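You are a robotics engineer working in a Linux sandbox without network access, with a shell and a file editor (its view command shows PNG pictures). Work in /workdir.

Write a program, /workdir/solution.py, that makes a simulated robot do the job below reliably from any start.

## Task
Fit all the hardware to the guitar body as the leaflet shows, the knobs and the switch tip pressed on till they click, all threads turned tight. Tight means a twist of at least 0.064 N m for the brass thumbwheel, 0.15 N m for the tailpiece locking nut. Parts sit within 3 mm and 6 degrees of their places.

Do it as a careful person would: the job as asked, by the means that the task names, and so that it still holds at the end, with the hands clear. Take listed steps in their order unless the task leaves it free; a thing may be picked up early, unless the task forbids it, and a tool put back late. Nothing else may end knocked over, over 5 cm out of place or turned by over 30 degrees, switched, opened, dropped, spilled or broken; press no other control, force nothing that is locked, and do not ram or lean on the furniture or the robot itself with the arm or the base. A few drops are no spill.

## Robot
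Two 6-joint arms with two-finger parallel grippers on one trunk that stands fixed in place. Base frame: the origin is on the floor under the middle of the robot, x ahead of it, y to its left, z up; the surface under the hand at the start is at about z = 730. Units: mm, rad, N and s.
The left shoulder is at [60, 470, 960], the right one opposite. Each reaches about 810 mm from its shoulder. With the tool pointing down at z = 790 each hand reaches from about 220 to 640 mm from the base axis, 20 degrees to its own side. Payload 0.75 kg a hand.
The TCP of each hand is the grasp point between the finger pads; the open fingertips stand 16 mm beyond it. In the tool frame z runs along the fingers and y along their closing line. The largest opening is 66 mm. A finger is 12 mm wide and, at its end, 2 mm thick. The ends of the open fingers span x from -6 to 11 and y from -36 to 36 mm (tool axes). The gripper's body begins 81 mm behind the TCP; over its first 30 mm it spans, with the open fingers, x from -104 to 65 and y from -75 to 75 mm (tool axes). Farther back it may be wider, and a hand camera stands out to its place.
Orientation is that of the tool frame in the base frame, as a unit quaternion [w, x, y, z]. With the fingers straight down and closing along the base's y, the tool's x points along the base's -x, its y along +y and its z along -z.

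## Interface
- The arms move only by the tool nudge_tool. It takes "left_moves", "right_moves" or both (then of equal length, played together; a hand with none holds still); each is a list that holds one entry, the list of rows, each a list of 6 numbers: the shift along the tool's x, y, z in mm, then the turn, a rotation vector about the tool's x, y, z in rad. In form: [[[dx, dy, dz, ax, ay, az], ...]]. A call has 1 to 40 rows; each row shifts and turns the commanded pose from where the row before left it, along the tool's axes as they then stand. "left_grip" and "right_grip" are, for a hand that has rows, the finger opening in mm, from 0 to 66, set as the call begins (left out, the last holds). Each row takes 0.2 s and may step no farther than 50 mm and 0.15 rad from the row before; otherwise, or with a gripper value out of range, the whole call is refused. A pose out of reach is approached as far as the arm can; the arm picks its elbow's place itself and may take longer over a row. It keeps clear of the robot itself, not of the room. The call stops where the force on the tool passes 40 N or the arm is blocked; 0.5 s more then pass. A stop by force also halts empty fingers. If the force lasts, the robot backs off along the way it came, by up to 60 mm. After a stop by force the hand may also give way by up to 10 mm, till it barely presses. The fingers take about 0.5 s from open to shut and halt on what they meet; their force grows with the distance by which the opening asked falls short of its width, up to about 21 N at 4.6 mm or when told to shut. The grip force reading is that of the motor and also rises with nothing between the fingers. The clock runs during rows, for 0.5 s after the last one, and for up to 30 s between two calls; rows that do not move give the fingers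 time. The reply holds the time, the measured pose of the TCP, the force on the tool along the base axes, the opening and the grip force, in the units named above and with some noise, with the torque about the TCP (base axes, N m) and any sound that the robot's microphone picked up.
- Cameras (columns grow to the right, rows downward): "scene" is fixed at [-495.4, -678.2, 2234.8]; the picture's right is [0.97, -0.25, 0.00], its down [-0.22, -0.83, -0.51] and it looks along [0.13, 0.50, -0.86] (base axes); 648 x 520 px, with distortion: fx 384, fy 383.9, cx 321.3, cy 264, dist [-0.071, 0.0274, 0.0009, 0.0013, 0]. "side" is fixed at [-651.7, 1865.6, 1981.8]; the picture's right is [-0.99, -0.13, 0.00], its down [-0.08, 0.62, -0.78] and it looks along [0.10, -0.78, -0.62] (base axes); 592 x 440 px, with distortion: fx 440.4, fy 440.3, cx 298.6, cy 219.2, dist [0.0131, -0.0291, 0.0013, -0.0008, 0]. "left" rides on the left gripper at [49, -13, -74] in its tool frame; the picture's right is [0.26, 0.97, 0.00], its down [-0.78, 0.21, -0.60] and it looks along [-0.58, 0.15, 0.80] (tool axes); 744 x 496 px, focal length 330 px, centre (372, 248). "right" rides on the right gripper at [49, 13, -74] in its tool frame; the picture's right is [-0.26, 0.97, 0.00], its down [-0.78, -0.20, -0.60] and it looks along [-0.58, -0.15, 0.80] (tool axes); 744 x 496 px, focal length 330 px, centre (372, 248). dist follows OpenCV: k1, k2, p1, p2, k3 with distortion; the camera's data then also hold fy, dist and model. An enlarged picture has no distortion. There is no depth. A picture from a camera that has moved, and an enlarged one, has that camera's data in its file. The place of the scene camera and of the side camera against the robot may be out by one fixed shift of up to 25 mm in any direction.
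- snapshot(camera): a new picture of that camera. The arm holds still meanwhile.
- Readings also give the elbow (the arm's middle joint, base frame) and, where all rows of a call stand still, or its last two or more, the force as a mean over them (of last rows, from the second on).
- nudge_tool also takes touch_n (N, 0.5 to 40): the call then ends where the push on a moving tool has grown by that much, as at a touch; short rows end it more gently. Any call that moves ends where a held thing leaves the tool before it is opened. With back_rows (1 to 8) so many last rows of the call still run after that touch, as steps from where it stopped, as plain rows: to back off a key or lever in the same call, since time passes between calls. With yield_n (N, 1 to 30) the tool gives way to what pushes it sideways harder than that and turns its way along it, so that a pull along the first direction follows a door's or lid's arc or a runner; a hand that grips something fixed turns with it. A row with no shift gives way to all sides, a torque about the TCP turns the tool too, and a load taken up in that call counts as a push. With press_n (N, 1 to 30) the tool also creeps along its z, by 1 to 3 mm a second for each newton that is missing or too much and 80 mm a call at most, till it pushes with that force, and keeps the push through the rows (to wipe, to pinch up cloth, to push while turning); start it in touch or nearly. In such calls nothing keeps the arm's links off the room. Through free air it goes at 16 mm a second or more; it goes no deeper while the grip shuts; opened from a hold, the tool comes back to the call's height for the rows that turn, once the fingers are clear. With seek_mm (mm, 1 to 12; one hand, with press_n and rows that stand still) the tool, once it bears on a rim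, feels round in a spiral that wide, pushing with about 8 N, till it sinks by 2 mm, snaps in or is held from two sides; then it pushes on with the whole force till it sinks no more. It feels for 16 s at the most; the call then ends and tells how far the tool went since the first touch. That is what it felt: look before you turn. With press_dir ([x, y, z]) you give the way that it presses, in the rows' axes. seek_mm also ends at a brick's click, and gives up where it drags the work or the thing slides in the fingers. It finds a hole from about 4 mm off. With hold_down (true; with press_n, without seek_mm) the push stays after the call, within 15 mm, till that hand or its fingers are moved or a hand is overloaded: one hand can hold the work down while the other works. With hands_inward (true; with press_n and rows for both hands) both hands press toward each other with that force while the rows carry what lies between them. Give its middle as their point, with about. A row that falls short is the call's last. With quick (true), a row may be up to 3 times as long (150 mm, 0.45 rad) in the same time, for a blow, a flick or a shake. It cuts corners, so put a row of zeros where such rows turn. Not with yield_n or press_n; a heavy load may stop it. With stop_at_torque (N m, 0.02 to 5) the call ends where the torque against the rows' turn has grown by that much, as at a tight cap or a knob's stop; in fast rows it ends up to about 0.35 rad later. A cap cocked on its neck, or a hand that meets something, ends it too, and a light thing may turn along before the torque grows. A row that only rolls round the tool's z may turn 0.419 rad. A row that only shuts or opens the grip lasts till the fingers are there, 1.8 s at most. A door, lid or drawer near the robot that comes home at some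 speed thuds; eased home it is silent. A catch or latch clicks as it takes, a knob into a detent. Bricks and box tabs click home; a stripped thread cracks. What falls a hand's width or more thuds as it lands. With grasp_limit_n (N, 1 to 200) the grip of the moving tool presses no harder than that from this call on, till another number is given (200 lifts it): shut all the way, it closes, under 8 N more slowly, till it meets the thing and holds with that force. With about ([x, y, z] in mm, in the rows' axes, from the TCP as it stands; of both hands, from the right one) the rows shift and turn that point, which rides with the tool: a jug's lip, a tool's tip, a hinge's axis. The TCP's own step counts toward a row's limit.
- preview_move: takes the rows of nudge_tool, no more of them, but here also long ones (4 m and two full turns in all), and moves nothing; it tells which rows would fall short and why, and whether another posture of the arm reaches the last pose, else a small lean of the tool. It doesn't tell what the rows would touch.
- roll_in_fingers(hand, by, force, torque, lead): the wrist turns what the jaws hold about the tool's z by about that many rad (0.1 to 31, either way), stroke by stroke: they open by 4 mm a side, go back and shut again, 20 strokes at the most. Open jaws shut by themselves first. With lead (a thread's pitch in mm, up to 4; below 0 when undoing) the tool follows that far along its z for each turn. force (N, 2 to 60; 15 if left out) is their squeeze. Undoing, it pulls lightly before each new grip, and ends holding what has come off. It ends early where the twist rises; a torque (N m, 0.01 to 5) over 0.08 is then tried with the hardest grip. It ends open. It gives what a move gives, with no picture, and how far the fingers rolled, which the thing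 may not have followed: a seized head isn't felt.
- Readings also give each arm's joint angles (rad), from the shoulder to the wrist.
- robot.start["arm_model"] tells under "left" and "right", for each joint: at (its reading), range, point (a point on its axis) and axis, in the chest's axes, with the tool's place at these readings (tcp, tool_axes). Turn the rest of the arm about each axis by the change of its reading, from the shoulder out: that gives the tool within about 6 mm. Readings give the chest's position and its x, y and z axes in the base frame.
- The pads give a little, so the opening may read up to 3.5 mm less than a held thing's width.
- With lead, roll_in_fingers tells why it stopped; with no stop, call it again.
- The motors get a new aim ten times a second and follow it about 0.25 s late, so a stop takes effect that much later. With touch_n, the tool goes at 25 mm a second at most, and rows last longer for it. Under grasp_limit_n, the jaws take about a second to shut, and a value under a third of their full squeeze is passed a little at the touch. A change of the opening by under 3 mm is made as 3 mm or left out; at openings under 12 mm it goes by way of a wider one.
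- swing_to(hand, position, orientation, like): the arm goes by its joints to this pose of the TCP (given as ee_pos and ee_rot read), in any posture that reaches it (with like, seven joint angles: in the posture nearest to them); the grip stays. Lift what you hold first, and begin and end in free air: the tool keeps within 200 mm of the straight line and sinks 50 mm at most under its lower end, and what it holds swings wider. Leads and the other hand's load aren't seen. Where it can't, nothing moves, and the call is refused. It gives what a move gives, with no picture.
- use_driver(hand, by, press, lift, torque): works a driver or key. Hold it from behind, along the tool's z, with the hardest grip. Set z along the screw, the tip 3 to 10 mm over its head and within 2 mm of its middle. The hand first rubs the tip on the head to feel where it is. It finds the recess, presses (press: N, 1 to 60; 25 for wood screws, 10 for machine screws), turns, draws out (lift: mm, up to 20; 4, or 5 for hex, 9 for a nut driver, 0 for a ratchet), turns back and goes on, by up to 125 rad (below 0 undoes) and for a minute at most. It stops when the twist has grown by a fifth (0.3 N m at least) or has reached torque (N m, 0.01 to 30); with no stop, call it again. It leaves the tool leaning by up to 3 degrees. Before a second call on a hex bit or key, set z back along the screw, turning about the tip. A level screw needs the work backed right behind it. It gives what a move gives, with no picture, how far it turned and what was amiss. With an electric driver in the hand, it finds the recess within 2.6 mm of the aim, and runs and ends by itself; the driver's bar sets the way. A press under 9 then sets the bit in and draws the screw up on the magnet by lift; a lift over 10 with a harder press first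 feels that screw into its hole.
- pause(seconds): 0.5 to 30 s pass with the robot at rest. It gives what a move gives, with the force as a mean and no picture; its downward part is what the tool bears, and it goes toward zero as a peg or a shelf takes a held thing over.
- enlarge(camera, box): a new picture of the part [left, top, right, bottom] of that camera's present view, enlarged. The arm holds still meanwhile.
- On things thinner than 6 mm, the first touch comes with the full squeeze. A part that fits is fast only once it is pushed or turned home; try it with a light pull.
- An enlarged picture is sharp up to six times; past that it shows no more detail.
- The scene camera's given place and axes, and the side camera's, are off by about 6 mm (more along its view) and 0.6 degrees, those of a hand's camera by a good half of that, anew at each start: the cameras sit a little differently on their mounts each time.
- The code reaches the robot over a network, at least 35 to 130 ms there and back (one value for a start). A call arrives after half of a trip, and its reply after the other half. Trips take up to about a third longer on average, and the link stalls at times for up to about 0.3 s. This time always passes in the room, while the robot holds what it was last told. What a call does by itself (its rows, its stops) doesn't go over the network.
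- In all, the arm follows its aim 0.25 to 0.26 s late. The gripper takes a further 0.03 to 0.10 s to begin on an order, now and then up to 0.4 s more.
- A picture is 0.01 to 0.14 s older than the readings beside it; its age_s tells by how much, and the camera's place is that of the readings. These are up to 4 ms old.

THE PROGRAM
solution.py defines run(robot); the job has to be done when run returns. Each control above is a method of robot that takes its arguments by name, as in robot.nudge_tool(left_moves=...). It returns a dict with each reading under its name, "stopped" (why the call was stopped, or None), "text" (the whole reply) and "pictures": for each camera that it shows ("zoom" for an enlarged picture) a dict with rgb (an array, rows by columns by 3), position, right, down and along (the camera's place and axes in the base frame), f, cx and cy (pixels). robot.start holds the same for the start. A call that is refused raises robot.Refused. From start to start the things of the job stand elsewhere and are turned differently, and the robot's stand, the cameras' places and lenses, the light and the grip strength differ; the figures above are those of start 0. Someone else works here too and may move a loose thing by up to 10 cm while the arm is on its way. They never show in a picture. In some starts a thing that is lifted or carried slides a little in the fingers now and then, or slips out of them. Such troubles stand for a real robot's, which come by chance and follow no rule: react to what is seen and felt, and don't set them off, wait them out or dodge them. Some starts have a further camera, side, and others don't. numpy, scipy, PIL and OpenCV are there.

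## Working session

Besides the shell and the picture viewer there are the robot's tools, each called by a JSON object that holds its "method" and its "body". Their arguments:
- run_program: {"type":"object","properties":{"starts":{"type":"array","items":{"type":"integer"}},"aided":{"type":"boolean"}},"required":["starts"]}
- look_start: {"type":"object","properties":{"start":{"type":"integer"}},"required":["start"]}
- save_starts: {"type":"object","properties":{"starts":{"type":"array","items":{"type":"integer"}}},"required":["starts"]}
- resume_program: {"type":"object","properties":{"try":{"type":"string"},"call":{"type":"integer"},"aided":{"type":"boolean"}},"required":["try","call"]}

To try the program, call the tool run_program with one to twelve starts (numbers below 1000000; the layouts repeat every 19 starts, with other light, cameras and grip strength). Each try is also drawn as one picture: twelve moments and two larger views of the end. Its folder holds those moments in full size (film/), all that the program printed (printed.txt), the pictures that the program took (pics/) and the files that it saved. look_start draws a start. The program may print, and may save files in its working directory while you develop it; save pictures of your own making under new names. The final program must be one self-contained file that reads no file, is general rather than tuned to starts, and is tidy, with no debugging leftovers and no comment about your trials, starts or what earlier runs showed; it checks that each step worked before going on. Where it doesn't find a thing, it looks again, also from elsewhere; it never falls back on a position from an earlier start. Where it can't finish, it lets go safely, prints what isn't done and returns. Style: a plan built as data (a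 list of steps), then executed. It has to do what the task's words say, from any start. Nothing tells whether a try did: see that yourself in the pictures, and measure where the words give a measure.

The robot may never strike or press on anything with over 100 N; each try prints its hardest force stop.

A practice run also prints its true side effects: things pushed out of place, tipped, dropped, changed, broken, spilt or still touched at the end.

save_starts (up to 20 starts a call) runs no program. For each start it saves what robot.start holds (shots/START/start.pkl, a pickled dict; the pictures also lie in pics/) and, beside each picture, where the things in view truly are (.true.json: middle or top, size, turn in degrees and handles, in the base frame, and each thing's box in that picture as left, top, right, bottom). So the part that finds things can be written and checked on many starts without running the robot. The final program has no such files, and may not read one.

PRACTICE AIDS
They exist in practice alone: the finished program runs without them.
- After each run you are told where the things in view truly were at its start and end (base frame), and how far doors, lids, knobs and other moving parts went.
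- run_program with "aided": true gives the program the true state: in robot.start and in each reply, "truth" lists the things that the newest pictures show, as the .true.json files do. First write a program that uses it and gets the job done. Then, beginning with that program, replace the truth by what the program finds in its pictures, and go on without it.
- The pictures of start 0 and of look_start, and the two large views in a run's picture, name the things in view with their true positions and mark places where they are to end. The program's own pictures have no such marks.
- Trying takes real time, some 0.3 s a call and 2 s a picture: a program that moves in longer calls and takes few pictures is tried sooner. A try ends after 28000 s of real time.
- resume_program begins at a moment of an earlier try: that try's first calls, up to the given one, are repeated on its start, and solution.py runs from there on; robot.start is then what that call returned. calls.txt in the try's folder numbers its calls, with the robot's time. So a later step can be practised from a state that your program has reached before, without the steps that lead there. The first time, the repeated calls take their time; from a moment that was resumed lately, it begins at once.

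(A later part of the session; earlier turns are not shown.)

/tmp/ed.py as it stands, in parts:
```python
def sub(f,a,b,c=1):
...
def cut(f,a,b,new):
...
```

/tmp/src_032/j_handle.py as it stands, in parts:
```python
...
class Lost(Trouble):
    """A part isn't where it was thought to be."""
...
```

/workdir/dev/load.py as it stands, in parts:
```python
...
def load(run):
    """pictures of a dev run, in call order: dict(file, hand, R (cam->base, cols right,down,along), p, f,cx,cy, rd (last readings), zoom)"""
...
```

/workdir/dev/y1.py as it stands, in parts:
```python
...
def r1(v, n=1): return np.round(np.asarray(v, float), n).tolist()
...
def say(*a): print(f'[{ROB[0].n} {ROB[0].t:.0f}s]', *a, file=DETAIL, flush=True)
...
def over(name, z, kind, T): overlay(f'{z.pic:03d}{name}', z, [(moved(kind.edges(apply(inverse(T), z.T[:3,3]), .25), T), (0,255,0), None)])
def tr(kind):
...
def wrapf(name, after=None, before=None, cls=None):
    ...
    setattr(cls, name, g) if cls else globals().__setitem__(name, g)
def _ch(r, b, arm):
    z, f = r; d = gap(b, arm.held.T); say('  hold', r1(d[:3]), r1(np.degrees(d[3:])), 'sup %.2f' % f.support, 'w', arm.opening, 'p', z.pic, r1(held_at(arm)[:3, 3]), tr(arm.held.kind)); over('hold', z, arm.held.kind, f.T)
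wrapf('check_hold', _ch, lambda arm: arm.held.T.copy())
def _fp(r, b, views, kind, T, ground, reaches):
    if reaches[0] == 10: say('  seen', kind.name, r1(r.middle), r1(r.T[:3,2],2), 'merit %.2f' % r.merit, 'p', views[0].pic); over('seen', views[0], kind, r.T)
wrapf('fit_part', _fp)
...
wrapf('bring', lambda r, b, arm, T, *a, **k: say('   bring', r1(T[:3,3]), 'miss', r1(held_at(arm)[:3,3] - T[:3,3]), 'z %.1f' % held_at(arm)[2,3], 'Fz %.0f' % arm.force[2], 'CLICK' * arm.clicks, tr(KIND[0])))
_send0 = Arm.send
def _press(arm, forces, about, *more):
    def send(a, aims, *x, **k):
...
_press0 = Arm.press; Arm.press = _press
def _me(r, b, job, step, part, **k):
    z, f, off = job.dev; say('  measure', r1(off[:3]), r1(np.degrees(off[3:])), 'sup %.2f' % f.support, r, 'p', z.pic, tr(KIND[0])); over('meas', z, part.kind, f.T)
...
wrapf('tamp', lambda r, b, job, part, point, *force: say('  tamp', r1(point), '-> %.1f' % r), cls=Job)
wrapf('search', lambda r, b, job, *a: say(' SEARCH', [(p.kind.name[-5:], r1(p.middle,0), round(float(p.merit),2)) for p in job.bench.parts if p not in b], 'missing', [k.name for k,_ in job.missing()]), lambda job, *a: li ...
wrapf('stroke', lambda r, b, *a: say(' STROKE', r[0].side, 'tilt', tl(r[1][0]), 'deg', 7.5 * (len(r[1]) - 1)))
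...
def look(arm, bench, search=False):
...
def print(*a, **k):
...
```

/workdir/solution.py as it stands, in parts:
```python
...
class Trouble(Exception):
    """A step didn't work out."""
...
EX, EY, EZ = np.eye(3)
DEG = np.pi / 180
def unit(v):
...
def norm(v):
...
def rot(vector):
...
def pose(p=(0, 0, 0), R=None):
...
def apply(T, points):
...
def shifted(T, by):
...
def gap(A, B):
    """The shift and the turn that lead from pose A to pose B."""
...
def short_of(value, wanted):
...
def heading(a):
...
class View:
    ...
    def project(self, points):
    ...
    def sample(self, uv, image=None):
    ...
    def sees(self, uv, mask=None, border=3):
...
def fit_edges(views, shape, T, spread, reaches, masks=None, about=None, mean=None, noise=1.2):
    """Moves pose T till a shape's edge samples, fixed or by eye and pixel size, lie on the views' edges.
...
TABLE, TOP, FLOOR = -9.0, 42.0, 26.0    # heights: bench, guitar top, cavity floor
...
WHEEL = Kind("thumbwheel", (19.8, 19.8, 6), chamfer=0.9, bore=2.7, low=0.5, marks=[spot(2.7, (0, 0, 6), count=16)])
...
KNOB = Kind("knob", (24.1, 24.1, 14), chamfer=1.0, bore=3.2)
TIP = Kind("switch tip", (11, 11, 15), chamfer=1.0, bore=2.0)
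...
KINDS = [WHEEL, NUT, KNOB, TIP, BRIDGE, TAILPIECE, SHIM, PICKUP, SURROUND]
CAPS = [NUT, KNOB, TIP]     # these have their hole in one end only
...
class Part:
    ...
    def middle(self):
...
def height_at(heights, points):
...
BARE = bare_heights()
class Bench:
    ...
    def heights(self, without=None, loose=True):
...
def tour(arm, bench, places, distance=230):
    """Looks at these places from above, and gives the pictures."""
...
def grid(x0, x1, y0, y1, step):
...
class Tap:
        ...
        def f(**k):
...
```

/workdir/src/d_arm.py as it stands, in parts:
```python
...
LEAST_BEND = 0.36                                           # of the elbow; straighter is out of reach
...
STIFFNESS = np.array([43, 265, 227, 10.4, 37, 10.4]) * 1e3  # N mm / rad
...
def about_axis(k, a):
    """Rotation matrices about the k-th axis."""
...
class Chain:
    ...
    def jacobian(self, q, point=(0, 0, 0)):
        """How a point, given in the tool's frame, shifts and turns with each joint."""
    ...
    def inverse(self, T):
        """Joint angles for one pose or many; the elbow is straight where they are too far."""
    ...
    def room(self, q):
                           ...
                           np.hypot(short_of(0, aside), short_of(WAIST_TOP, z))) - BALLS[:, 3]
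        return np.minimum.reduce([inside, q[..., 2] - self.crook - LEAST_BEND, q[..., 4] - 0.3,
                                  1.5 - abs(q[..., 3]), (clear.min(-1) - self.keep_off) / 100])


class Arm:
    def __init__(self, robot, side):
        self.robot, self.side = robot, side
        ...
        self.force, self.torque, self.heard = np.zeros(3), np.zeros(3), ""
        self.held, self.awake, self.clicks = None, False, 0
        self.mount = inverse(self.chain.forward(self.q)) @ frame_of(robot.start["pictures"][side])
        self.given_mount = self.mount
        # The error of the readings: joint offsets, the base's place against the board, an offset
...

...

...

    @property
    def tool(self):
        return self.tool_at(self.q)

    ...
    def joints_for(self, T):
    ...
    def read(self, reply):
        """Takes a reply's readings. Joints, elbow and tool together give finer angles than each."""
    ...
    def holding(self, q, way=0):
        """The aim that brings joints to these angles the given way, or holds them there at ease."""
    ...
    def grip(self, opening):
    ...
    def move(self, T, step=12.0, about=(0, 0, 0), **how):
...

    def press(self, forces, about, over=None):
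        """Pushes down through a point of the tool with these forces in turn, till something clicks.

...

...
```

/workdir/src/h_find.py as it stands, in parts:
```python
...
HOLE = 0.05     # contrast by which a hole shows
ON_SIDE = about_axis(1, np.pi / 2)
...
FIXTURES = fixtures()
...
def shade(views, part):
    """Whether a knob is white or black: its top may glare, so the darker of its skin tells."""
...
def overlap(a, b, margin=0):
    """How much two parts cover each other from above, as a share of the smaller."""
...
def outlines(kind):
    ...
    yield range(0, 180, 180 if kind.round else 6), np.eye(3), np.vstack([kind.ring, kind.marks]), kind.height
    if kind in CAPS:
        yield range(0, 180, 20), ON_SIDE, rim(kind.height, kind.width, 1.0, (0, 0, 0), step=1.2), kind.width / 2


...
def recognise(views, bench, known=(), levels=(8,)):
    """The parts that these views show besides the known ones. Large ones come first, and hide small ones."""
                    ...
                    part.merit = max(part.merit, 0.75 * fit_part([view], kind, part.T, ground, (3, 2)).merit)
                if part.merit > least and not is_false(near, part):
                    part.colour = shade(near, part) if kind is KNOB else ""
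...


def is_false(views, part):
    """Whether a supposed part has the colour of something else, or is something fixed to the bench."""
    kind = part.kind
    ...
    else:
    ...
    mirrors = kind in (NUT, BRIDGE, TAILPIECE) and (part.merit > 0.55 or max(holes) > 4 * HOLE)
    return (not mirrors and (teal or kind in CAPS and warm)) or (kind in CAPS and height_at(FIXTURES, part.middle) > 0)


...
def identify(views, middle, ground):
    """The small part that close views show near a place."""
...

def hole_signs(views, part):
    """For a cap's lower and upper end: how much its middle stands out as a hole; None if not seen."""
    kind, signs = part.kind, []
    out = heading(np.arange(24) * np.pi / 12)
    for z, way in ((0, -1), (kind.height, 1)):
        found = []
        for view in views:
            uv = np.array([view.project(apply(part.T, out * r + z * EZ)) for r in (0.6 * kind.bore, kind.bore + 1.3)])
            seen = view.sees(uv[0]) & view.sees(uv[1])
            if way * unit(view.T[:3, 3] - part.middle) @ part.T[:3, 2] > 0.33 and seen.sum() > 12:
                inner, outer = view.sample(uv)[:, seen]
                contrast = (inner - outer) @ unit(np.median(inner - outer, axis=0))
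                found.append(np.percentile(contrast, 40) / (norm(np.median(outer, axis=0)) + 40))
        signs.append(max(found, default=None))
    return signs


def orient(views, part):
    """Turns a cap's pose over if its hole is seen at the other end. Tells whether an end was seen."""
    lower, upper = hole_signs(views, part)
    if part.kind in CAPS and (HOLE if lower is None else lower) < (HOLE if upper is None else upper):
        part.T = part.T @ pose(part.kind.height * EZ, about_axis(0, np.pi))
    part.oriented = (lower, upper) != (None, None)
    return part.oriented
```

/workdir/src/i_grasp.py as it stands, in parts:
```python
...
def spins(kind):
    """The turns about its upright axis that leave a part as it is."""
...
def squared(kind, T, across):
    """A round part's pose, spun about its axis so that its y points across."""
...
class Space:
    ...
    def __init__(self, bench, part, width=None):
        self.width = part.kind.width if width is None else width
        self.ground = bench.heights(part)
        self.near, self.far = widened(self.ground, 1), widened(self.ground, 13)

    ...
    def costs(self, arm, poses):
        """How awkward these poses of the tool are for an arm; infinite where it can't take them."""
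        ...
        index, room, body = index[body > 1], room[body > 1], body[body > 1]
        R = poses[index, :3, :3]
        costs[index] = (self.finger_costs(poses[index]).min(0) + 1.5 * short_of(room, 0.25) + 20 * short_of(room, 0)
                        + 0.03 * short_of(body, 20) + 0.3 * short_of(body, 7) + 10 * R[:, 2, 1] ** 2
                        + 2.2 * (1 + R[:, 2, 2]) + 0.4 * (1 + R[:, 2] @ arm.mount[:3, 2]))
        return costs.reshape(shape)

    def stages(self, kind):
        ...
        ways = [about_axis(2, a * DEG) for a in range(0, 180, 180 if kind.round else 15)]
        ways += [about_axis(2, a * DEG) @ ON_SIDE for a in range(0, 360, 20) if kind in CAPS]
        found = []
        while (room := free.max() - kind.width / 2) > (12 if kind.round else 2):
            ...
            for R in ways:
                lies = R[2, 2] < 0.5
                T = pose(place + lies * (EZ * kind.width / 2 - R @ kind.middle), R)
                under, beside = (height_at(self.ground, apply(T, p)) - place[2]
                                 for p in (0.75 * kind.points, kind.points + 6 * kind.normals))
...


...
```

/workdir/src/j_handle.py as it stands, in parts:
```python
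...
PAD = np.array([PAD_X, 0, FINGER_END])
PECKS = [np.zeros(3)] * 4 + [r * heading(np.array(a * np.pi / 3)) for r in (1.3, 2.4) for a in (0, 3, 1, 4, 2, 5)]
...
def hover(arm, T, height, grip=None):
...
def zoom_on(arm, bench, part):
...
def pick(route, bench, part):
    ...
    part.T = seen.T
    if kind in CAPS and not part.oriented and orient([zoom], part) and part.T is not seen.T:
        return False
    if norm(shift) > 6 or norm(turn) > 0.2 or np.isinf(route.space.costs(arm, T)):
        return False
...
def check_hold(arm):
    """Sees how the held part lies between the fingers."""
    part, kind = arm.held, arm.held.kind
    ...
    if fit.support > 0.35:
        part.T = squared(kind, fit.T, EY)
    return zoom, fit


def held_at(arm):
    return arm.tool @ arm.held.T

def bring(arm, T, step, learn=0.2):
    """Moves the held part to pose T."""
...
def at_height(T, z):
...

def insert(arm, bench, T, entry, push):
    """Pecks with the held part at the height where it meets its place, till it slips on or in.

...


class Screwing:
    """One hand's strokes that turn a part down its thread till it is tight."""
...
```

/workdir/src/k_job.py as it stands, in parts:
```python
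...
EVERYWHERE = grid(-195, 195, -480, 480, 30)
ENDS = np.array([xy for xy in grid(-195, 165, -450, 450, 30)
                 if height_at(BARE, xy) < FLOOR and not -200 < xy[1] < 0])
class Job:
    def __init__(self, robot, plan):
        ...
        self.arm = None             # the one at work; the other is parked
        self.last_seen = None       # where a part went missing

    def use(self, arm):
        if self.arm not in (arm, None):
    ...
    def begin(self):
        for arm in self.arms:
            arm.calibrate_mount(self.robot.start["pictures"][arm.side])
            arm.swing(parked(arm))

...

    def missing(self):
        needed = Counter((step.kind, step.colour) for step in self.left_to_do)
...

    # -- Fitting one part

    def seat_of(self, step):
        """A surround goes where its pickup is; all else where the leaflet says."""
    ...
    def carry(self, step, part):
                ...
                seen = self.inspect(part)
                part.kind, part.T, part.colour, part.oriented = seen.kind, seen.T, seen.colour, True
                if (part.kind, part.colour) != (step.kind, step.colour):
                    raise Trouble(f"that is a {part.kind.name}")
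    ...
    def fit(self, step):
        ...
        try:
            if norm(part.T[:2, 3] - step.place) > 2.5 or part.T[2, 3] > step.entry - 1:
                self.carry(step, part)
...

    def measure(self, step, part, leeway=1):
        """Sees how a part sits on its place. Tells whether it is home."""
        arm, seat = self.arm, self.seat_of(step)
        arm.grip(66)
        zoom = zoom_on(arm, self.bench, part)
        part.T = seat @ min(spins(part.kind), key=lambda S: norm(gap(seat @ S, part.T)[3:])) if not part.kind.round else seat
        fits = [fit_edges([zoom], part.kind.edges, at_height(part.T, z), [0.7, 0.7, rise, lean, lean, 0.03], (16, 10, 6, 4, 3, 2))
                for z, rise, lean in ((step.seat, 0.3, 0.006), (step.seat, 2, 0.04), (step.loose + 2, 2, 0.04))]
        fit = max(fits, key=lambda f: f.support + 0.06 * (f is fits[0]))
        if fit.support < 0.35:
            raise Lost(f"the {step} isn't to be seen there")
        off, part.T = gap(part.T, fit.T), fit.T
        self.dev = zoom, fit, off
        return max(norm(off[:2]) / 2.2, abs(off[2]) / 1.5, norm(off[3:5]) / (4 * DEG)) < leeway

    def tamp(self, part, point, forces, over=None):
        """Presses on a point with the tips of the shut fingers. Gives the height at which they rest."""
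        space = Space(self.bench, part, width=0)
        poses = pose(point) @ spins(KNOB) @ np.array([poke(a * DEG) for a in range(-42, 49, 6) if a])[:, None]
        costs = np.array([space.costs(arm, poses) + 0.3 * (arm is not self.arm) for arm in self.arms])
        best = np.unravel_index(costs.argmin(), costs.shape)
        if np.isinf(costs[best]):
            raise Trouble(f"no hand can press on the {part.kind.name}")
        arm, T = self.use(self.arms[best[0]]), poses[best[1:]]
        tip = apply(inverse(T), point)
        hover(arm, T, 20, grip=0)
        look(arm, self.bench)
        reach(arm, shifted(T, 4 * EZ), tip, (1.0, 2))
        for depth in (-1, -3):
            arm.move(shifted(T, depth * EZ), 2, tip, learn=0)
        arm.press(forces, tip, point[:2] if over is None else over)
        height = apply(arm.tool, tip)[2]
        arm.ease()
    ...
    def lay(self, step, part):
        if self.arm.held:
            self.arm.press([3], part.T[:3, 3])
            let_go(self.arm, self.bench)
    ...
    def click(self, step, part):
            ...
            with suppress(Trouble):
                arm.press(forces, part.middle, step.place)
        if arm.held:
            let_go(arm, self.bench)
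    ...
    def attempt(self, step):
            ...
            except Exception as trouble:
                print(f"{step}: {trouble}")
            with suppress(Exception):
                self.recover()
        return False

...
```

View /tmp/m.png

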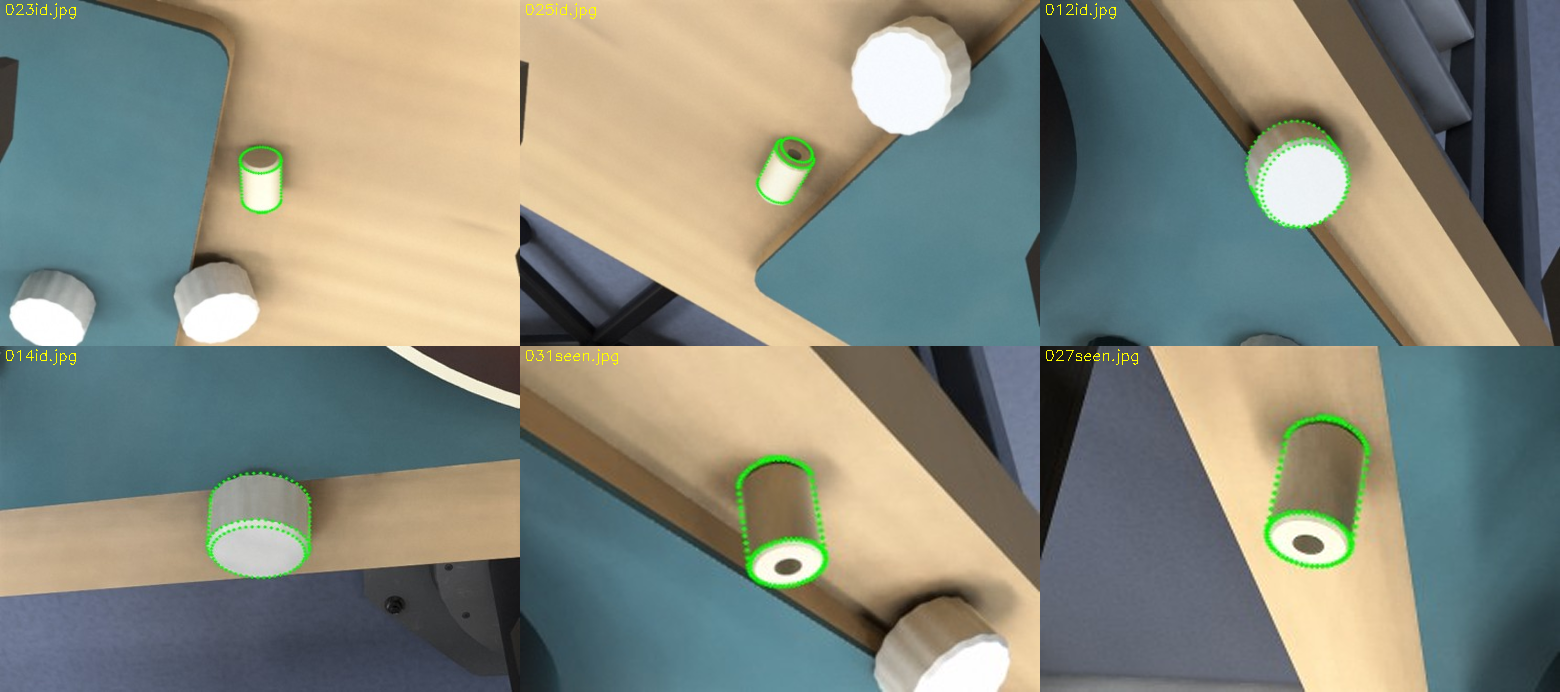

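```bash
cd /workdir; cat src/g_travel.py; cd dev; python3 - <<E
import pickle,numpy as np
L=pickle.load(open('../runs/033_start260/log.pkl','rb'))
last=None
for e in L:
    if e[0]=='call' and e[1]>136:
        for t in e[4].get('truth',[]) or []:
            if 'tip' in t['name']:
                c=(list(np.array(t['centre'])-(499,100,739)),t['tilt'],t['yaw'])
                if c!=last: print(e[1],c); last=c
E
```

```text
# ----------------------------------------------------------------------------
# Getting about, and looking round.
# ----------------------------------------------------------------------------
CRUISE = 88.0       # a hand on its way keeps all of itself and its load above this


def hand_points(arm):
    points = [finger_points(66), finger_points(0), BODY_POINTS]
    return np.vstack(points + ([apply(arm.held.T, arm.held.kind.corners)] if arm.held else []))


def drawn_in(arm, T):
    """Pose T, drawn toward the shoulder if it is out of reach."""
    out = arm.chain.wrist_for(arm.as_read(T))
    return shifted(T, -max(norm(out) - 0.987 * (arm.chain.upper + arm.chain.fore), 0) * unit(out * (1, 1, 0)))


def raised(arm, T):
    return drawn_in(arm, shifted(T, max(CRUISE - apply(T, hand_points(arm))[:, 2].min(), 0) * EZ))


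def rise(arm):
    T = raised(arm, arm.tool)
    if T[2, 3] > arm.tool[2, 3] + 8:
        arm.move(T, 20, learn=0.1)


def travel(arm, T, grip=None):
    """Rises, goes across by the joints, and ends at or above pose T."""
    rise(arm)
    with suppress(Trouble):
        arm.swing(arm.aim)      # rows add up their small errors; this wipes them out
    arm.on_guitar = abs(T[1, 3]) < 190
    T = raised(arm, T)
    turn = arm.joints_for(T) - arm.q
    count = int(1.5 * max(abs(turn).max() / 0.14, norm(gap(arm.tool, T)[:3]) / 45)) + 1
    shares = np.arange(1, count + 1) / count
    path = [arm.q + turn * s * s * (3 - 2 * s) for s in shares]
    lifted = arm.joints_for([raised(arm, arm.tool_at(q)) for q in path])
    arm.follow([high if abs(high - q).max() < 0.6 else q for q, high in zip(path, lifted)], grip, learn=0.1)


def effort(arm, q):
    return abs(q - arm.q) @ np.array([1, 1, 1, 0.5, 0.5, 0.3])


def viewpoints(arm, targets, distance):
    """Poses within reach from which the camera sees a target clear of the fingers, and their cost."""
    ray = arm.mount[:3, :3] @ unit([0, -50, 330])
    azimuth, lean = np.meshgrid(np.arange(16) * np.pi / 8, [-0.6, -0.25, 0, 0.25, 0.5, 0.7])
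    axes = pointing(azimuth.ravel(), lean.ravel()) @ rot(turn_onto(ray, EZ))
    poses = poses_of(np.reshape(targets, (-1, 1, 3)) - axes @ (distance * ray + arm.mount[:3, 3]), axes).reshape(-1, 4, 4)
    points, sight = carried(poses, hand_points(arm)[::3]), poses[:, :3, :3] @ ray
    poses[:, :3, 3] += sight * (np.maximum(CRUISE - points[..., 2].min(1), 0) / sight[:, 2])[:, None]
    q = arm.joints_for(poses)
    fine = (arm.chain.room(q) > 0.1) & (points[..., 0].max(1) < LEAFLET_X - 30)
    return poses[fine], sight[fine], 0.15 * effort(arm, q[fine])


def unhidden(places, eyes):
    """Whether the guitar leaves the way from places to eyes free."""
    rays = eyes - places
    return height_at(BARE, places + rays * np.maximum(TOP - 1 - places[..., 2:], 0) / rays[..., 2:]) < np.maximum(
        TOP - 1, places[..., 2] + 1)


def covered(arm, poses, places):
    """For each pose of the tool, which places its camera would see well, with the fingers open."""
    eyes = (poses @ arm.mount)[:, None, :3, 3]
    uv = arm.open_view.project((places - eyes) @ poses[:, :3, :3] + arm.mount[:3, 3])
    free = arm.open_view.sees(uv.reshape(-1, 2), border=25).reshape(uv.shape[:2])
    return free & (unit(eyes - places)[..., 2] > 0.75) & unhidden(places, eyes)


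def tour(arm, bench, places, distance=230):
    """Looks at these places from above, and gives the pictures."""
    places, views = np.c_[places, height_at(BARE, places)], []
    while len(places):
        poses, sight, cost = viewpoints(arm, places[::len(places) // 25 + 1], distance)
        seen = covered(arm, poses, places)
        if not seen.any():
            break
        best = int((seen.mean(1) * (1.2 - cost.clip(0, 1) * 0.4 - (1 + sight[:, 2]))).argmax())
        travel(arm, poses[best], grip=66)
        views.append(look(arm, bench))
        places = places[~seen[best]]
    return views


def peer(arm, bench, middle, radius, way):
    """An enlarged picture of a place, looking as nearly as can be in the given direction."""
    for distance in (170, 220, 280):
        poses, sight, cost = viewpoints(arm, middle, distance)
        if len(poses) > 2:
            break
    if not len(poses):
        raise Lost(f"the {arm.side} hand can't look at {middle.round()}")
    hidden = ~unhidden(middle - 4 * EZ, (poses @ arm.mount)[:, :3, 3])
    travel(arm, poses[(cost - 6 * sight @ unit(way) + 3 * hidden).argmin()], grip=66)
    look(arm, bench)
    return close_up(arm, apply(inverse(arm.tool), middle + radius * np.vstack([np.eye(3), -np.eye(3)])))


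def grid(x0, x1, y0, y1, step):
    return np.array(list(product(np.arange(x0, x1 + 0.1, step), np.arange(y0, y1 + 0.1, step))))


def parked(arm):
    return arm.chain.inverse(pose((300, 400 * np.sign(arm.chain.shoulder[1]), 1000), pointing(0, 0)))


def park(arm):
    travel(arm, arm.tool_at(parked(arm)))


def wake(arm, bench):
    """Finds the guitar with this hand's camera, and learns from it what the readings are off by."""
    side = np.sign(arm.chain.shoulder[1])
    for x, y, lean in ((350, 110, 0.05), (400, 60, 0.35), (420, 220, 0.1), (300, 20, 0.3)):
        arm.swing(arm.chain.inverse(pose((x, side * y, 1070), pointing(-0.3 * side, lean))))
        if look(arm, bench, search=True).located:
            break
    else:
        raise Trouble(f"the {arm.side} hand's camera doesn't find the guitar")
    for distance, roll, pitch in ((300, 0.7, 1.2), (250, -0.6, 1.5), (200, 0.3, 0.8), (200, 1.6, 1.2)):
        poses, _, cost = viewpoints(arm, (-30, 50 * side, TOP), distance)
        q = arm.joints_for(poses)
        travel(arm, poses[(abs(q[:, 5] - side * roll) + abs(q[:, 4] - pitch) + cost).argmin()])
        look(arm, bench)
    arm.awake = True


137 ([np.float64(85.0), np.float64(-138.0), np.float64(65.0)], 33, -96.0)
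138 ([np.float64(86.0), np.float64(-138.0), np.float64(63.0)], 36, -95.0)
140 ([np.float64(85.0), np.float64(-139.0), np.float64(63.0)], 51, -85.0)
522 ([np.float64(85.0), np.float64(-139.0), np.float64(63.0)], 52, -84.0)
523 ([np.float64(85.0), np.float64(-139.0), np.float64(63.0)], 51, -85.0)
524 ([np.float64(85.0), np.float64(-139.0), np.float64(63.0)], 51, -84.0)
525 ([np.float64(85.0), np.float64(-139.0), np.float64(63.0)], 51, -85.0)
```

```bash
cd /workdir; sed -n 1,135p src/c_shapes.py; grep -n "^def \|^class \|    def " src/a_geometry.py src/b_edges.py | cut -d: -f3- | tr '\n' ';'; cat /tmp/ed.py
```

```text
# ----------------------------------------------------------------------------
# What the things look like. The work frame has its origin on the job board under the
# guitar's middle, y from the neck to the tail and z up. A part's frame has its origin in
# the middle of its underside and x along its length.
# ----------------------------------------------------------------------------
TABLE, TOP, FLOOR = -9.0, 42.0, 26.0    # heights: bench, guitar top, cavity floor
BOARD = (-170, 160, -370, 370)
CAVITIES = [(0, 0), (0, -90)]
POSTS = [(-37, 48), (37, 48)]
STUDS = [(-41, 102), (41, 102)]
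VOLUME_POTS = [(-92, 32), (-126, 72)]
TONE_POTS = [(-88, 96), (-108, 142)]
SWITCH = (88, -134)
PEGS = [(33, 236), (33, 288), (33, 340)]
BARS = [(104, 265, 68, 8), (104, 315, 68, 8)] + [(101 + x, y, 8, 46) for x in (-40, 40) for y in (-258, -334)]
BINDING = np.array([
    (-29.0, -185.9), (-33.1, -177.7), (-33.5, -167.0), (-34.2, -154.9), (-36.9, -144.9),
    (-41.9, -137.5), (-49.7, -134.4), (-57.7, -135.7), (-65.1, -140.0), (-71.2, -147.6),
    (-75.9, -156.4), (-81.0, -163.0), (-88.8, -165.5), (-96.9, -164.1), (-104.7, -159.8),
    (-111.2, -151.9), (-115.3, -140.6), (-117.4, -126.9), (-117.5, -110.5), (-114.7, -92.4),
    (-109.1, -74.5), (-104.1, -58.9), (-102.0, -45.6), (-103.2, -32.5), (-107.3, -19.1),
    (-115.4, -3.1), (-129.4, 18.2), (-139.7, 35.5), (-146.4, 52.6), (-150.1, 70.1),
    (-151.4, 87.1), (-150.6, 104.4), (-147.3, 122.0), (-142.0, 137.7), (-134.5, 151.5),
    (-124.6, 163.3), (-112.3, 173.2), (-98.2, 181.1), (-83.4, 187.0), (-66.0, 191.9),
    (-41.4, 196.1), (-16.3, 197.8), (12.4, 197.8), (37.6, 196.0), (62.6, 191.5), (80.4, 186.1),
    (94.8, 180.0), (108.5, 172.2), (120.7, 162.7), (130.8, 151.8), (138.9, 139.0), (145.0, 124.1),
    (149.0, 107.0), (150.8, 89.7), (150.7, 72.8), (148.5, 55.0), (143.5, 37.0), (135.0, 18.9),
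    (121.0, -2.3), (111.2, -18.2), (105.9, -30.9), (103.2, -43.7), (102.8, -60.2), (109.2, -84.8),
    (119.9, -110.0), (124.9, -131.6), (124.6, -150.0), (121.6, -165.3), (116.8, -178.7),
    (110.5, -189.2), (102.8, -195.8), (93.6, -198.6), (84.4, -197.6), (77.2, -193.6),
    (72.7, -186.6), (69.8, -177.6), (66.3, -168.4), (59.9, -161.9), (52.4, -160.2),
    (44.6, -161.4), (38.8, -166.4), (35.9, -173.4), (33.5, -182.3), (27.9, -189.4)])


def rounded_box(length, width, corner, step=2.5):
    """Points round a rectangle with rounded corners, in order, and their outward normals."""
    points, normals = [], []
    inner = np.array([length / 2 - corner, width / 2 - corner, 0])
    count = int(np.clip(np.ceil(corner * 2.5 / step), 2, 12))
    for quarter in range(4):
        out = heading((quarter + (np.arange(count) + 0.5) / count) * np.pi / 2)
        side = heading(np.array((quarter + 1) * np.pi / 2)).round()
        start, end = np.sign(out[0]) * inner, np.sign(side + cross(EZ, side)) * inner
        n = int(norm(end - start) / step)
        points += [start + corner * out, start + corner * side + np.outer((np.arange(n) + 0.5) / max(n, 1), end - start)]
        normals += [out, np.tile(side, (n, 1))]
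    return np.vstack(points), np.vstack(normals)


def rim(length, width, corner, at, colour=ANY, step=2.5):
    points, normals = rounded_box(length, width, corner, step)
    return edges(points + at, cross(EZ, normals), -normals, colour)


def spot(radius, at, colour=-LIGHT, count=12):
    return circle(at, radius, colour, count)


class Kind:
    """A kind of part: a prism with rounded corners, and the marks on its two faces."""

    def __init__(self, name, size, corner=None, chamfer=0.0, crown=0.0, marks=(), bore=0.0, low=0.0):
        self.name = name
        self.length, self.width, self.height = size
        self.round = corner is None
        self.chamfer, self.crown, self.bore = chamfer, crown, bore
        self.low = low      # how far up its side the fingers end
        corner = self.width / 2 if self.round else corner
        step = min(2.5, self.width / 12)
        self.points, self.normals = rounded_box(self.length, self.width, corner, step)
        self.ring = rim(self.length, self.width, corner, (0, 0, 0), step=step)
        self.marks = np.vstack([np.zeros((0, 13)), *marks])
        self.middle = EZ * self.height / 2
        self.corners = np.vstack([self.points, self.points + EZ * (self.height + crown)])
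        self.skin = np.vstack([self.corners, self.points * 0.4, self.points + self.middle])

    def edges(self, eye, pixel):
        """The edges that are seen from a point given in the part's frame, with pixels of this size."""
        sight = unit(eye - self.middle - self.points)
        facing = (sight * self.normals).sum(1)
        above, below = eye[2] > self.height + 3, eye[2] < -3
        foot, shoulder, top = self.ring.copy(), self.ring.copy(), self.ring.copy()
        shoulder[:, 2] = self.height - 1.2 * self.chamfer
        top[:, :3] += self.height * EZ - self.chamfer * self.normals
        slope_seen, wall_seen = facing + 0.85 * sight[:, 2] > 0.15, facing * self.height > 2 * pixel
        found = [foot[wall_seen | below]]
        if self.chamfer > 2.5 * pixel:
            found += [top[slope_seen | above], shoulder[wall_seen | slope_seen]]
        else:
            inward = np.where(slope_seen, 0.5 * wall_seen, 1.0)[:, None]
            found.append((shoulder + inward * (top - shoulder))[wall_seen | slope_seen | above])
        for k in np.flatnonzero((facing > 0) != np.roll(facing > 0, 1)):
            k = k if abs(facing[k]) < abs(facing[k - 1]) else k - 1
            if abs(sight[k, 2]) < 0.95:
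                found.append(line(foot[k, :3], shoulder[k, :3], -self.normals[k], step=1.2))
        return np.vstack(found + [self.marks] * int(above))


PAIR = (-1, 1)
SIX = np.arange(6) - 2.5
WHEEL = Kind("thumbwheel", (19.8, 19.8, 6), chamfer=0.9, bore=2.7, low=0.5, marks=[spot(2.7, (0, 0, 6), count=16)])
NUT = Kind("locking nut", (17.9, 17.9, 12), chamfer=0.9, bore=3.2)
KNOB = Kind("knob", (24.1, 24.1, 14), chamfer=1.0, bore=3.2)
TIP = Kind("switch tip", (11, 11, 15), chamfer=1.0, bore=2.0)
BRIDGE = Kind("bridge", (88.1, 14.15, 9), 7, crown=4, low=1.5,
              marks=[spot(2.8, (37 * s, 0, 9), count=16) for s in PAIR]
              + [rim(7.7, 8.2, 1, (10.25 * k, 0, 12.1), -BLUE, 3.0) for k in SIX])
TAILPIECE = Kind("tailpiece", (101.1, 19.2, 12), 9.55, crown=4, low=3,
                 marks=[spot(3.3, (41 * s, 0, 12), count=20) for s in PAIR])
SHIM = Kind("shim", (68.5, 36.5, 7.5), 0.3, low=3.8)
PICKUP = Kind("pickup", (70.1, 38.1, 19.5), 3.2, crown=0.7, low=10.5,
              marks=[spot(2.27, (10 * k, 9 * s, 20.4), count=8) for k in SIX for s in PAIR])
SURROUND = Kind("surround", (90.1, 46.1, 8), 3.2, low=1.5,
                marks=[rim(71, 39, 2.2, (0, 0, 8), -LIGHT)]
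                + [spot(1.45, (40.5 * s, 18 * t, 8), count=6) for s in PAIR for t in PAIR])
KINDS = [WHEEL, NUT, KNOB, TIP, BRIDGE, TAILPIECE, SHIM, PICKUP, SURROUND]
CAPS = [NUT, KNOB, TIP]     # these have their hole in one end only


def binding(count):
    """Points along the middle of the guitar's white edge, and their outward normals."""
    run = np.r_[0, np.cumsum(np.linalg.norm(np.diff(BINDING, axis=0), axis=1))]
    curve, at = CubicSpline(run, BINDING), np.linspace(2, run[-1] - 2, count)
    return np.c_[curve(at), np.full(count, TOP)], cross(EZ, np.c_[unit(curve(at, 1)), np.zeros(count)])


def guitar_edges():
    points, out = binding(330)
    found = [edges(points + s * 1.08 * out, cross(out, EZ), -s * out, LIGHT) for s in PAIR]
    found += [rim(71.85, 39.85, 2, (*xy, TOP), -WOOD) for xy in CAVITIES]
    found += [circle((*xy, TOP + 1.6), 6.1, BLUE) for xy in POSTS]
    found += [circle((*xy, TOP + 3.1), 7.1, BLUE) for xy in STUDS]
    found.append(circle((*SWITCH, TOP + 1), 16.05, LIGHT, 40))
    for xy, out in product(VOLUME_POTS + TONE_POTS, heading(np.arange(6) * np.pi / 3 + np.pi / 2)):
        middle, along = np.r_[xy, TOP + 2.65] + 5.8 * out, 2.5 * cross(EZ, out)
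class Trouble(Exception):;class Lost(Trouble):;def unit(v):;def norm(v):;def cross(a, b):;def rot(vector):;def rotvec(R):;def pose(p=(0, 0, 0), R=None):;def inverse(T):;def apply(T, points):;def carried(poses, points):;def poses_of(positions, axes):;def shifted(T, by):;def turned(T, vector, about):;def gap(A, B):;def blend(A, B, share):;def turn_onto(a, b):;def angle(a, b):;def short_of(value, wanted):;def heading(a):;class View:;    def __init__(self, picture, T, scale=1.0):;    def project(self, points):;    def depth(self, points):;    def ray(self, uv):;    def on_level(self, uv, z):;    def sample(self, uv, image=None):;    def sees(self, uv, mask=None, border=3):;    def mask(self, solids, grow=0, base=None):;def edges(points, tangents, sides, colour=ANY, weight=1.0):;def line(a, b, side, colour=ANY, step=2.0, weight=1.0, count=None):;def circle(centre, radius, colour=ANY, count=24, weight=1.0):;def moved(E, T):;def in_picture(view, E):;def strength(slope, colour):;def find_edges(view, E, reach, mask=None):;class Fit:;def fit_edges(views, shape, T, spread, reaches, masks=None, about=None, mean=None, noise=1.2):;def best_shift(view, E, reach, mask=None):;def sub(f,a,b,c=1):
    f='/workdir/'+f; s=open(f).read(); assert a in s,(f,a[:60]); open(f,'w').write(s.replace(a,b,c))
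def cut(f,a,b,new):
    f='/workdir/'+f; s=open(f).read(); i=s.index(a); j=s.index(b,i); open(f,'w').write(s[:i]+new+s[j:])
```

```bash
cd /workdir; cat > /tmp/e1.py <<'E'
import sys; sys.path.insert(0,'/tmp')
from ed import *
# ---- arm
sub('src/d_arm.py','''        return np.minimum.reduce([inside, q[..., 2] - self.crook - LEAST_BEND, q[..., 4] - 0.3,
                                  1.5 - abs(q[..., 3]), (clear.min(-1) - self.keep_off) / 100])''',
'''        clear = clear.min(-1) - self.keep_off
        return np.minimum.reduce([inside, q[..., 2] - self.crook - LEAST_BEND, q[..., 4] - 0.3,
                                  1.5 - abs(q[..., 3]), clear / 100, clear / 40])''')
sub('src/d_arm.py','''        self.held, self.awake, self.clicks = None, False, 0
''','''        self.held, self.awake, self.clicks = None, False, 0
        self.mishaps = []                               # poses at which something went wrong
''')
cut('src/d_arm.py','    def press(self','    @property\n    def twist','''    def push(self, force, about, aside=(0, 0), R=None):
        """Pushes down through a point of the tool, and draws that point aside."""
        R = self.tool[:3, :3] if R is None else R
        goal = apply(self.tool, about) + np.r_[np.clip(aside, -3, 3), -0.7]
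        q = self.joints_for(pose(goal - R @ about, R))
        bend = -force * self.chain.jacobian(self.q + self.error[:6], about)[2] / STIFFNESS
        aim = self.holding(q, np.tanh((q - self.q) / 0.001)) + bend
        self.send([(self.aim + aim) / 2, aim, aim])

    def press(self, forces, about, over):
        """Pushes with these forces in turn till something clicks, and keeps the point over its place."""
        R, owed = self.tool[:3, :3], np.zeros(2)
        for force in forces:
            miss = over - apply(self.tool, about)[:2]
            if self.clicks or norm(miss) > 4:
                return
            owed = np.clip(0.7 * owed + 0.4 * miss, -1.2, 1.2)
            self.push(force, about, miss + owed, R)

''')
# ---- find
sub('src/h_find.py','''                if part.merit > least and not is_false(near, part):''','''                if part.merit > least and not is_false(near, part) and not is_fixture(part):''')
sub('src/h_find.py','''    """Whether a supposed part has the colour of something else, or is something fixed to the bench."""''','''    """Whether a supposed part has the colour of something else."""''')
sub('src/h_find.py','''    return (not mirrors and (teal or kind in CAPS and warm)) or (kind in CAPS and height_at(FIXTURES, part.middle) > 0)
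''','''    return not mirrors and (teal or kind in CAPS and warm)


def is_fixture(part):
    return part.kind in CAPS and height_at(FIXTURES, part.middle) > 0
''')
cut('src/h_find.py','def hole_signs','\0' if 0 else 'def orient','''def hole_signs(views, part):
    """For a cap's lower and upper end: how much its middle stands out as a hole; None if not seen."""
    kind, signs = part.kind, []
    out = heading(np.arange(24) * np.pi / 12)
    for z, way in ((0, -1), (kind.height, 1)):
        found = []
        for view, shift in product(views, grid(-1, 1, -1, 1, 0.5)):
            sight = view.T[:3, 3] - part.middle
            uv = np.array([view.project(apply(part.T, out * r + z * EZ)) for r in (0.6 * kind.bore, kind.bore + 1.3)])
            uv += shift * view.f / norm(sight)
            seen = view.sees(uv[0]) & view.sees(uv[1])
            if way * unit(sight) @ part.T[:3, 2] > 0.33 and seen.sum() > 16:
                inner, outer = view.sample(uv)[:, seen]
                contrast = (inner - outer) @ unit(np.median(inner - outer, axis=0))
                found.append(np.percentile(contrast, 25) / (norm(np.median(outer, axis=0)) + 40))
        signs.append(max(found, default=None))
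    return signs


''')
s=open('/workdir/src/h_find.py').read(); s=s[:s.index('def orient')]+'''def orient(views, part):
    """Turns a cap's pose over if its hole shows to be at the other end. Tells whether it did."""
    if part.kind not in CAPS:
        return False
    lower, upper = hole_signs(views, part)
    if part.oriented:
        wrong = upper is not None and upper > 2.5 * HOLE + (lower or 0)
    else:
        wrong = (HOLE if lower is None else lower) < (HOLE if upper is None else upper)
        part.oriented = (lower is None) != (upper is None) or max(lower or 0, upper or 0) > HOLE
    if wrong:
        part.T = part.T @ pose(part.kind.height * EZ, about_axis(0, np.pi))
    return wrong


'''; open('/workdir/src/h_find.py','w').write(s)
# ---- grasp
sub('src/i_grasp.py','''        self.ground = bench.heights(part)
''','''        self.ground, self.fussy = bench.heights(part), part.kind is TIP
''')
sub('src/i_grasp.py','''        R = poses[index, :3, :3]
''','''        R = poses[index, :3, :3]
        steep = -R[:, 2] @ arm.mount[:3, 2]     # a shallow view tells distances badly
''')
sub('src/i_grasp.py','''                        + 2.2 * (1 + R[:, 2, 2]) + 0.4 * (1 + R[:, 2] @ arm.mount[:3, 2]))
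''','''                        + 2.2 * (1 + R[:, 2, 2]) + 0.4 * (1 - steep) + 4 * self.fussy * short_of(steep, 0.6))
        for T in arm.mishaps:
            apart = ((poses[index] - T)[:, :3] ** 2 / (0.15, 0.15, 0.15, 50 ** 2)).sum((1, 2))
            costs[index] += 1.2 * np.exp(-apart)
''')
sub('src/i_grasp.py','''        ways += [about_axis(2, a * DEG) @ ON_SIDE for a in range(0, 360, 20) if kind in CAPS]
''','''        if kind in CAPS:
            ways += [about_axis(2, a * DEG) @ ON_SIDE for a in range(0, 360, 20)] + [about_axis(0, np.pi)]
''')
sub('src/i_grasp.py','''                lies = R[2, 2] < 0.5
                T = pose(place + lies * (EZ * kind.width / 2 - R @ kind.middle), R)
''','''                lies = abs(R[2, 2]) < 0.5
                T = pose(place + EZ * (kind.width if lies else kind.height) / 2 - R @ kind.middle, R)
''')
# ---- handle
sub('src/j_handle.py','''    if kind in CAPS and not part.oriented and orient([zoom], part) and part.T is not seen.T:
        return False
    if norm(shift) > 6''','''    if orient([zoom], part) or norm(shift) > 6''')
sub('src/j_handle.py','''    """Sees how the held part lies between the fingers."""''','''    """Sees how the held part lies between the fingers. Tells whether it was seen well."""''')
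sub('src/j_handle.py','''        part.T = squared(kind, fit.T, EY)
    return zoom, fit
''','''        part.T = squared(kind, fit.T, EY)
    arm.dev = zoom, fit
    if fit.support > 0.55 and orient([zoom], part):
        raise Trouble(f"the {kind.name} is the other way round")
    return fit.support > 0.45
''')
cut('src/j_handle.py','def insert(','class Screwing','''def coax(arm, forces):
    """Pushes the held part on till it clicks, steering so that it stays upright. Tells whether it does."""
    R, seen = arm.tool[:3, :3], True
    for force in forces:
        arm.push(force, arm.held.middle, -7 * held_at(arm)[:2, 2], R)
        if arm.clicks:
            return True
        seen = check_hold(arm)
        if not seen or held_at(arm)[2, 2] < np.cos(18 * DEG):
            break
    return seen and held_at(arm)[2, 2] > np.cos(9 * DEG)


def insert(arm, bench, T, entry, push):
    """Pecks with the held part at the height where it meets its place, till it slips on or in.

    A part that fits tightly gets a push with each peck."""
    part, mouth, drop = arm.held, at_height(T, entry), entry - T[2, 3]
    sunk = entry - min(1.2, drop - 1.3)
    hover(arm, mouth @ inverse(part.T), 10)
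    for k, aside in enumerate(PECKS[::2 if push else 1]):
        if k % 2 == 0 or push:
            look(arm, bench)
            check_hold(arm)
        bring(arm, shifted(mouth, aside + 3 * EZ), 4)
        bring(arm, shifted(mouth, aside - 3.2 * EZ), 2, learn=0)
        if push:
            check_hold(arm)
            if coax(arm, push * np.linspace(0.4, 1, 6)) and held_at(arm)[2, 3] < entry - 2.5:
                return
        elif held_at(arm)[2, 3] < sunk:
            bring(arm, shifted(mouth, -4 * EZ), 2, learn=0)
            check_hold(arm)
            underside = apply(held_at(arm), part.kind.points)
            if underside[:, 2].max() < sunk + 0.2 and norm((underside.mean(0) - T[:3, 3])[:2]) < drop:
                return
        if arm.clicks:
            return
        arm.move(shifted(arm.tool, (entry + 8 - held_at(arm)[2, 3]) * EZ), 6, learn=0.1)
    raise Trouble(f"the {part.kind.name} doesn't go into its place")


''')
# ---- job
cut('src/k_job.py','    def missing(self)','    # -- Fitting one part','''    def loose(self, kind):
        return [p for p in self.bench.parts if p.kind is kind and not p.fitted]

    def missing(self, kinds=KINDS):
        return [k for k in kinds if len(self.loose(k)) < sum(step.kind is k for step in self.left_to_do)]

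    def take_stock(self, kinds):
        """Looks, ever farther, till every part of these kinds that is still needed is known."""
        rounds = [(ENDS, 230), (EVERYWHERE, 230), (EVERYWHERE, 170)]
        if self.last_seen is not None:
            rounds.insert(0, (EVERYWHERE[np.linalg.norm(EVERYWHERE - self.last_seen[:2], axis=1) < 125], 210))
        for places, distance in rounds:
            for arm in sorted(self.arms, key=lambda a: a is not self.arm):
                mine = places[(places[:, 1] > -60) == (arm.side == "left")]
                if len(mine) and self.missing(kinds):
                    self.search(self.use(arm), mine, distance)
        self.last_seen = None

    def search(self, arm, places, distance):
        levels = (8, 50) if height_at(BARE, places).max() > FLOOR else (8,)
        found = recognise(tour(arm, self.bench, places, distance), self.bench, self.bench.parts, levels)
        doubtful = []
        for part in sorted(found, key=lambda p: -p.merit):
            if part.merit > 0.58 and part.kind in self.missing():
                self.bench.parts.append(part)
            elif part.kind.round and not any(overlap(part, p, 8) for p in self.bench.parts if not p.kind.round):
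                doubtful.append(part)
        for part in doubtful[:6]:
            if any(kind.round for kind in self.missing()) and (arm.side == "left" or self.stocked or part.merit > 0.45):
                with suppress(Lost):
                    part = self.inspect(part)
                    if part.kind in self.missing():
                        self.bench.parts.append(part)

    def peer(self, middle, radius, way):
        arms = self.arms[::-1] if middle[1] < -60 else self.arms
        with suppress(Lost):
            return peer(self.use(arms[0]), self.bench, middle, radius, way)
        return peer(self.use(arms[1]), self.bench, middle, radius, way)

    def inspect(self, part):
        """Looks at a small part closely from two sides: what it is, how it lies, and where its hole is."""
        for attempt in range(2):
            axis = unit(part.T[:3, 2] * (1, 1, 0))
            ways = (axis, -axis) if abs(part.T[2, 2]) < 0.6 else heading(np.array([0.6, 2.6]) + attempt)
            views = [self.peer(part.middle, 25, (0.85 + 0.4 * attempt) * way - EZ) for way in ways]
            part = identify(views, part.middle, self.bench.heights(loose=False))
            orient(views, part)
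            real = part.merit > 0.3 and not is_false(views, part) and not is_fixture(part)
            if real and (part.oriented or attempt or part.kind is WHEEL):
                return part
        raise Lost(f"no part is to be seen at {part.middle.round()}")

    def part_for(self, step):
        if not self.stocked or self.last_seen is not None or not self.loose(step.kind):
            self.take_stock([step.kind] if self.stocked else KINDS)
            self.stocked = True
        parts = self.loose(step.kind)
        if step.colour and sorted(p.colour for p in parts) != sorted(s.colour for s in self.left_to_do if s.colour):
            self.take_stock([step.kind])
            for part in self.loose(step.kind):
                with suppress(Lost):
                    part.colour = self.inspect(part).colour
        parts = [p for p in self.loose(step.kind) if p.colour == step.colour]
        if not parts:
            raise Trouble(f"no {step.kind.name} is to be found")
        return min(parts, key=lambda p: norm(p.middle[:2] - step.place))

''')
sub('src/k_job.py','''        self.last_seen = None       # where a part went missing
''','''        self.last_seen = None       # where a part went missing
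        self.stocked = False        # whether the bench has been looked over
''')
sub('src/k_job.py','''seen.colour, True
''','''seen.colour, seen.oriented
''')
sub('src/k_job.py','''part.T[2, 3] > step.entry - 1:''','''part.T[2, 3] > step.entry - 1 or part.T[2, 2] < 0.96:''')
cut('src/k_job.py','    def measure(self','    def tamp(','''    def measure(self, step, part, leeway=1):
        """Sees how a part sits on its place, if need be from elsewhere. Tells whether it is home."""
        kind, seat = part.kind, self.seat_of(step)
        part.T = seat = seat if kind.round else min(seat @ spins(kind), key=lambda T: norm(gap(T, part.T)[3:]))
        starts = [(at_height(seat, z), [0.7, 0.7, rise, lean, lean, 0.03])
                  for z, rise, lean in ((step.seat, 0.3, 0.006), (step.seat, 2, 0.04), (step.loose + 2, 2, 0.04))]
        cocked = [(pose((*step.place, step.entry - 1), rot(way * lean * DEG)), [0.7, 0.7, 1, 0.15, 0.15, 0.03])
                  for way, lean in product(heading(np.arange(10) * np.pi / 5), (18, 45)) if kind in CAPS]
        self.arm.grip(66)
        for way in (None, EY, -EX):
            if way is None and norm(apply(self.arm.tool, PAD) - part.middle) < 75:
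                zoom = zoom_on(self.arm, self.bench, part)
            elif way is not None:
                zoom = self.peer(part.middle, 0.6 * kind.length + 12, 0.8 * way - EZ)
            else:
                continue
            fits = [fit_edges([zoom], kind.edges, T, spread, (16, 10, 6, 4, 3, 2)) for T, spread in starts]
            fit = max(fits, key=lambda f: f.support + 0.06 * (f is fits[0]))
            if fit.support < 0.55:
                fits = [fit_edges([zoom], kind.edges, T, spread, (10, 6, 4, 3, 2)) for T, spread in cocked]
                fit = max([fit] + fits, key=lambda f: f.support + 0.25 * (f is fit))
            if fit.support > 0.4:
                break
        else:
            raise Lost(f"the {step} isn't to be seen there")
        off, part.T = gap(seat, fit.T), fit.T
        self.dev = zoom, fit, off
        if part.T[2, 2] < 0.96:
            raise Trouble(f"the {step} sits askew")
        return max(norm(off[:2]) / 2.2, abs(off[2]) / 1.5, norm(off[3:5]) / (4 * DEG)) < leeway

''')
sub('src/k_job.py','''            self.arm.press([3], part.T[:3, 3])''','''            self.arm.push(3, part.T[:3, 3])''',2)
sub('src/k_job.py','''                arm.press(forces, part.middle, step.place)
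''','''                coax(arm, forces)
''')
sub('src/k_job.py','''                print(f"{step}: {trouble}")
''','''                print(f"{step}: {trouble}")
                if not isinstance(trouble, Lost) and self.arm:
                    self.arm.mishaps.append(self.arm.tool)
''')
sub('src/k_job.py','''        for arm in self.arms:
            arm.clicks = 0
''','''        for arm in self.arms:
            arm.clicks, arm.mishaps = 0, []
''')
# ---- dev
sub('dev/y1.py','''    z, f = r; d = gap''','''    z, f = arm.dev; d = gap''')
sub('dev/y1.py',"""tr(arm.held.kind)); over('hold'""","""tr(arm.held.kind), sg([z], arm.held)); over('hold'""")
sub('dev/y1.py','''def _ch(''','''def sg(v, p): return [s and round(float(s), 2) for s in hole_signs(v, p)] if p.kind in CAPS else ''
def _ch(''')
sub('dev/y1.py',"""'merit %.2f' % r.merit, 'p', views[0].pic)""","""'merit %.2f' % r.merit, 'p', views[0].pic, sg(views, r), shade(views, r) if kind is KNOB else '')""")
cut('dev/y1.py','_send0 = Arm.send','def _me(',"""wrapf('push', lambda r, b, arm, force, about, aside=(0, 0), R=None: say('   press', r1(force), r1(aside), r1(apply(arm.tool, about)), 'F', r1(arm.force,0), 'CLICK' * arm.clicks, tr(KIND[0])), cls=Arm)
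""")
sub('dev/y1.py',"[(p.kind.name[-5:], r1(p.middle,0)","[(p.colour[:1] + p.kind.name[-5:], r1(p.middle,0)")
sub('dev/y1.py',"[k.name for k,_ in job.missing()]","[k.name for k in job.missing()]")
E
python3 /tmp/e1.py && dev/build.sh y1.py && python3 -m pyflakes solution.py 2>/dev/null | head; python3 -c "import ast;ast.parse(open('/workdir/solution.py').read())"; grep -n "Counter" src/*.py; cat dev/det.py | head -50
```

```text
2385 solution.py
src/a_geometry.py:1:from collections import Counter
from rl import *
import pickle,time
TR=pickle.load(open('/workdir/dev/TRUTH.pkl','rb'))
NAME={'thumb':WHEEL,'nut':NUT,'knob':KNOB,'tip':TIP,'bridge':BRIDGE,'tailpiece bar':TAILPIECE,'shim':SHIM,'nickel':PICKUP,'surround':SURROUND}
def kind_of(t): return [k for w,k in NAME.items() if w in t['name']][0]
def tours(run):
    d,L=getlog(run);V={n[1]['pic']:n[1] for n in L if n[0]=='view'};K={n[1]['pic']:n[1] for n in L if n[0]=='look'}
    a=[n[1]['pic'] for n in L if n[0]=='tour'];b=[n[1]['pic'] for n in L if n[0]=='tourend']
    for i,j in zip(a,b):
        vs=[]
        for p in range(i+1,j+1):
            v=getview(d,V[p]);v.T=K[p]['T'];v.pic=p;vs.append(v)
        yield V[j]['side'],vs
RUNS=[os.path.basename(d) for d in sorted(glob.glob('/workdir/runs/02[123]_*'))]
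def peers():
    for run in [os.path.basename(d) for d in sorted(glob.glob('/workdir/runs/024_*'))]:
        d,L=getlog(run);V={n[1]['pic']:n[1] for n in L if n[0]=='view'};P=[n[1] for n in L if n[0]=='peer']
        for a,b in zip(P[::2],P[1::2]): yield run,a['truth'],[getview(d,V[x['pic']],4*norm(V[x['pic']]['T'][:3,3]-a['truth']['c'])/V[x['pic']]['f']) for x in (a,b)]
```

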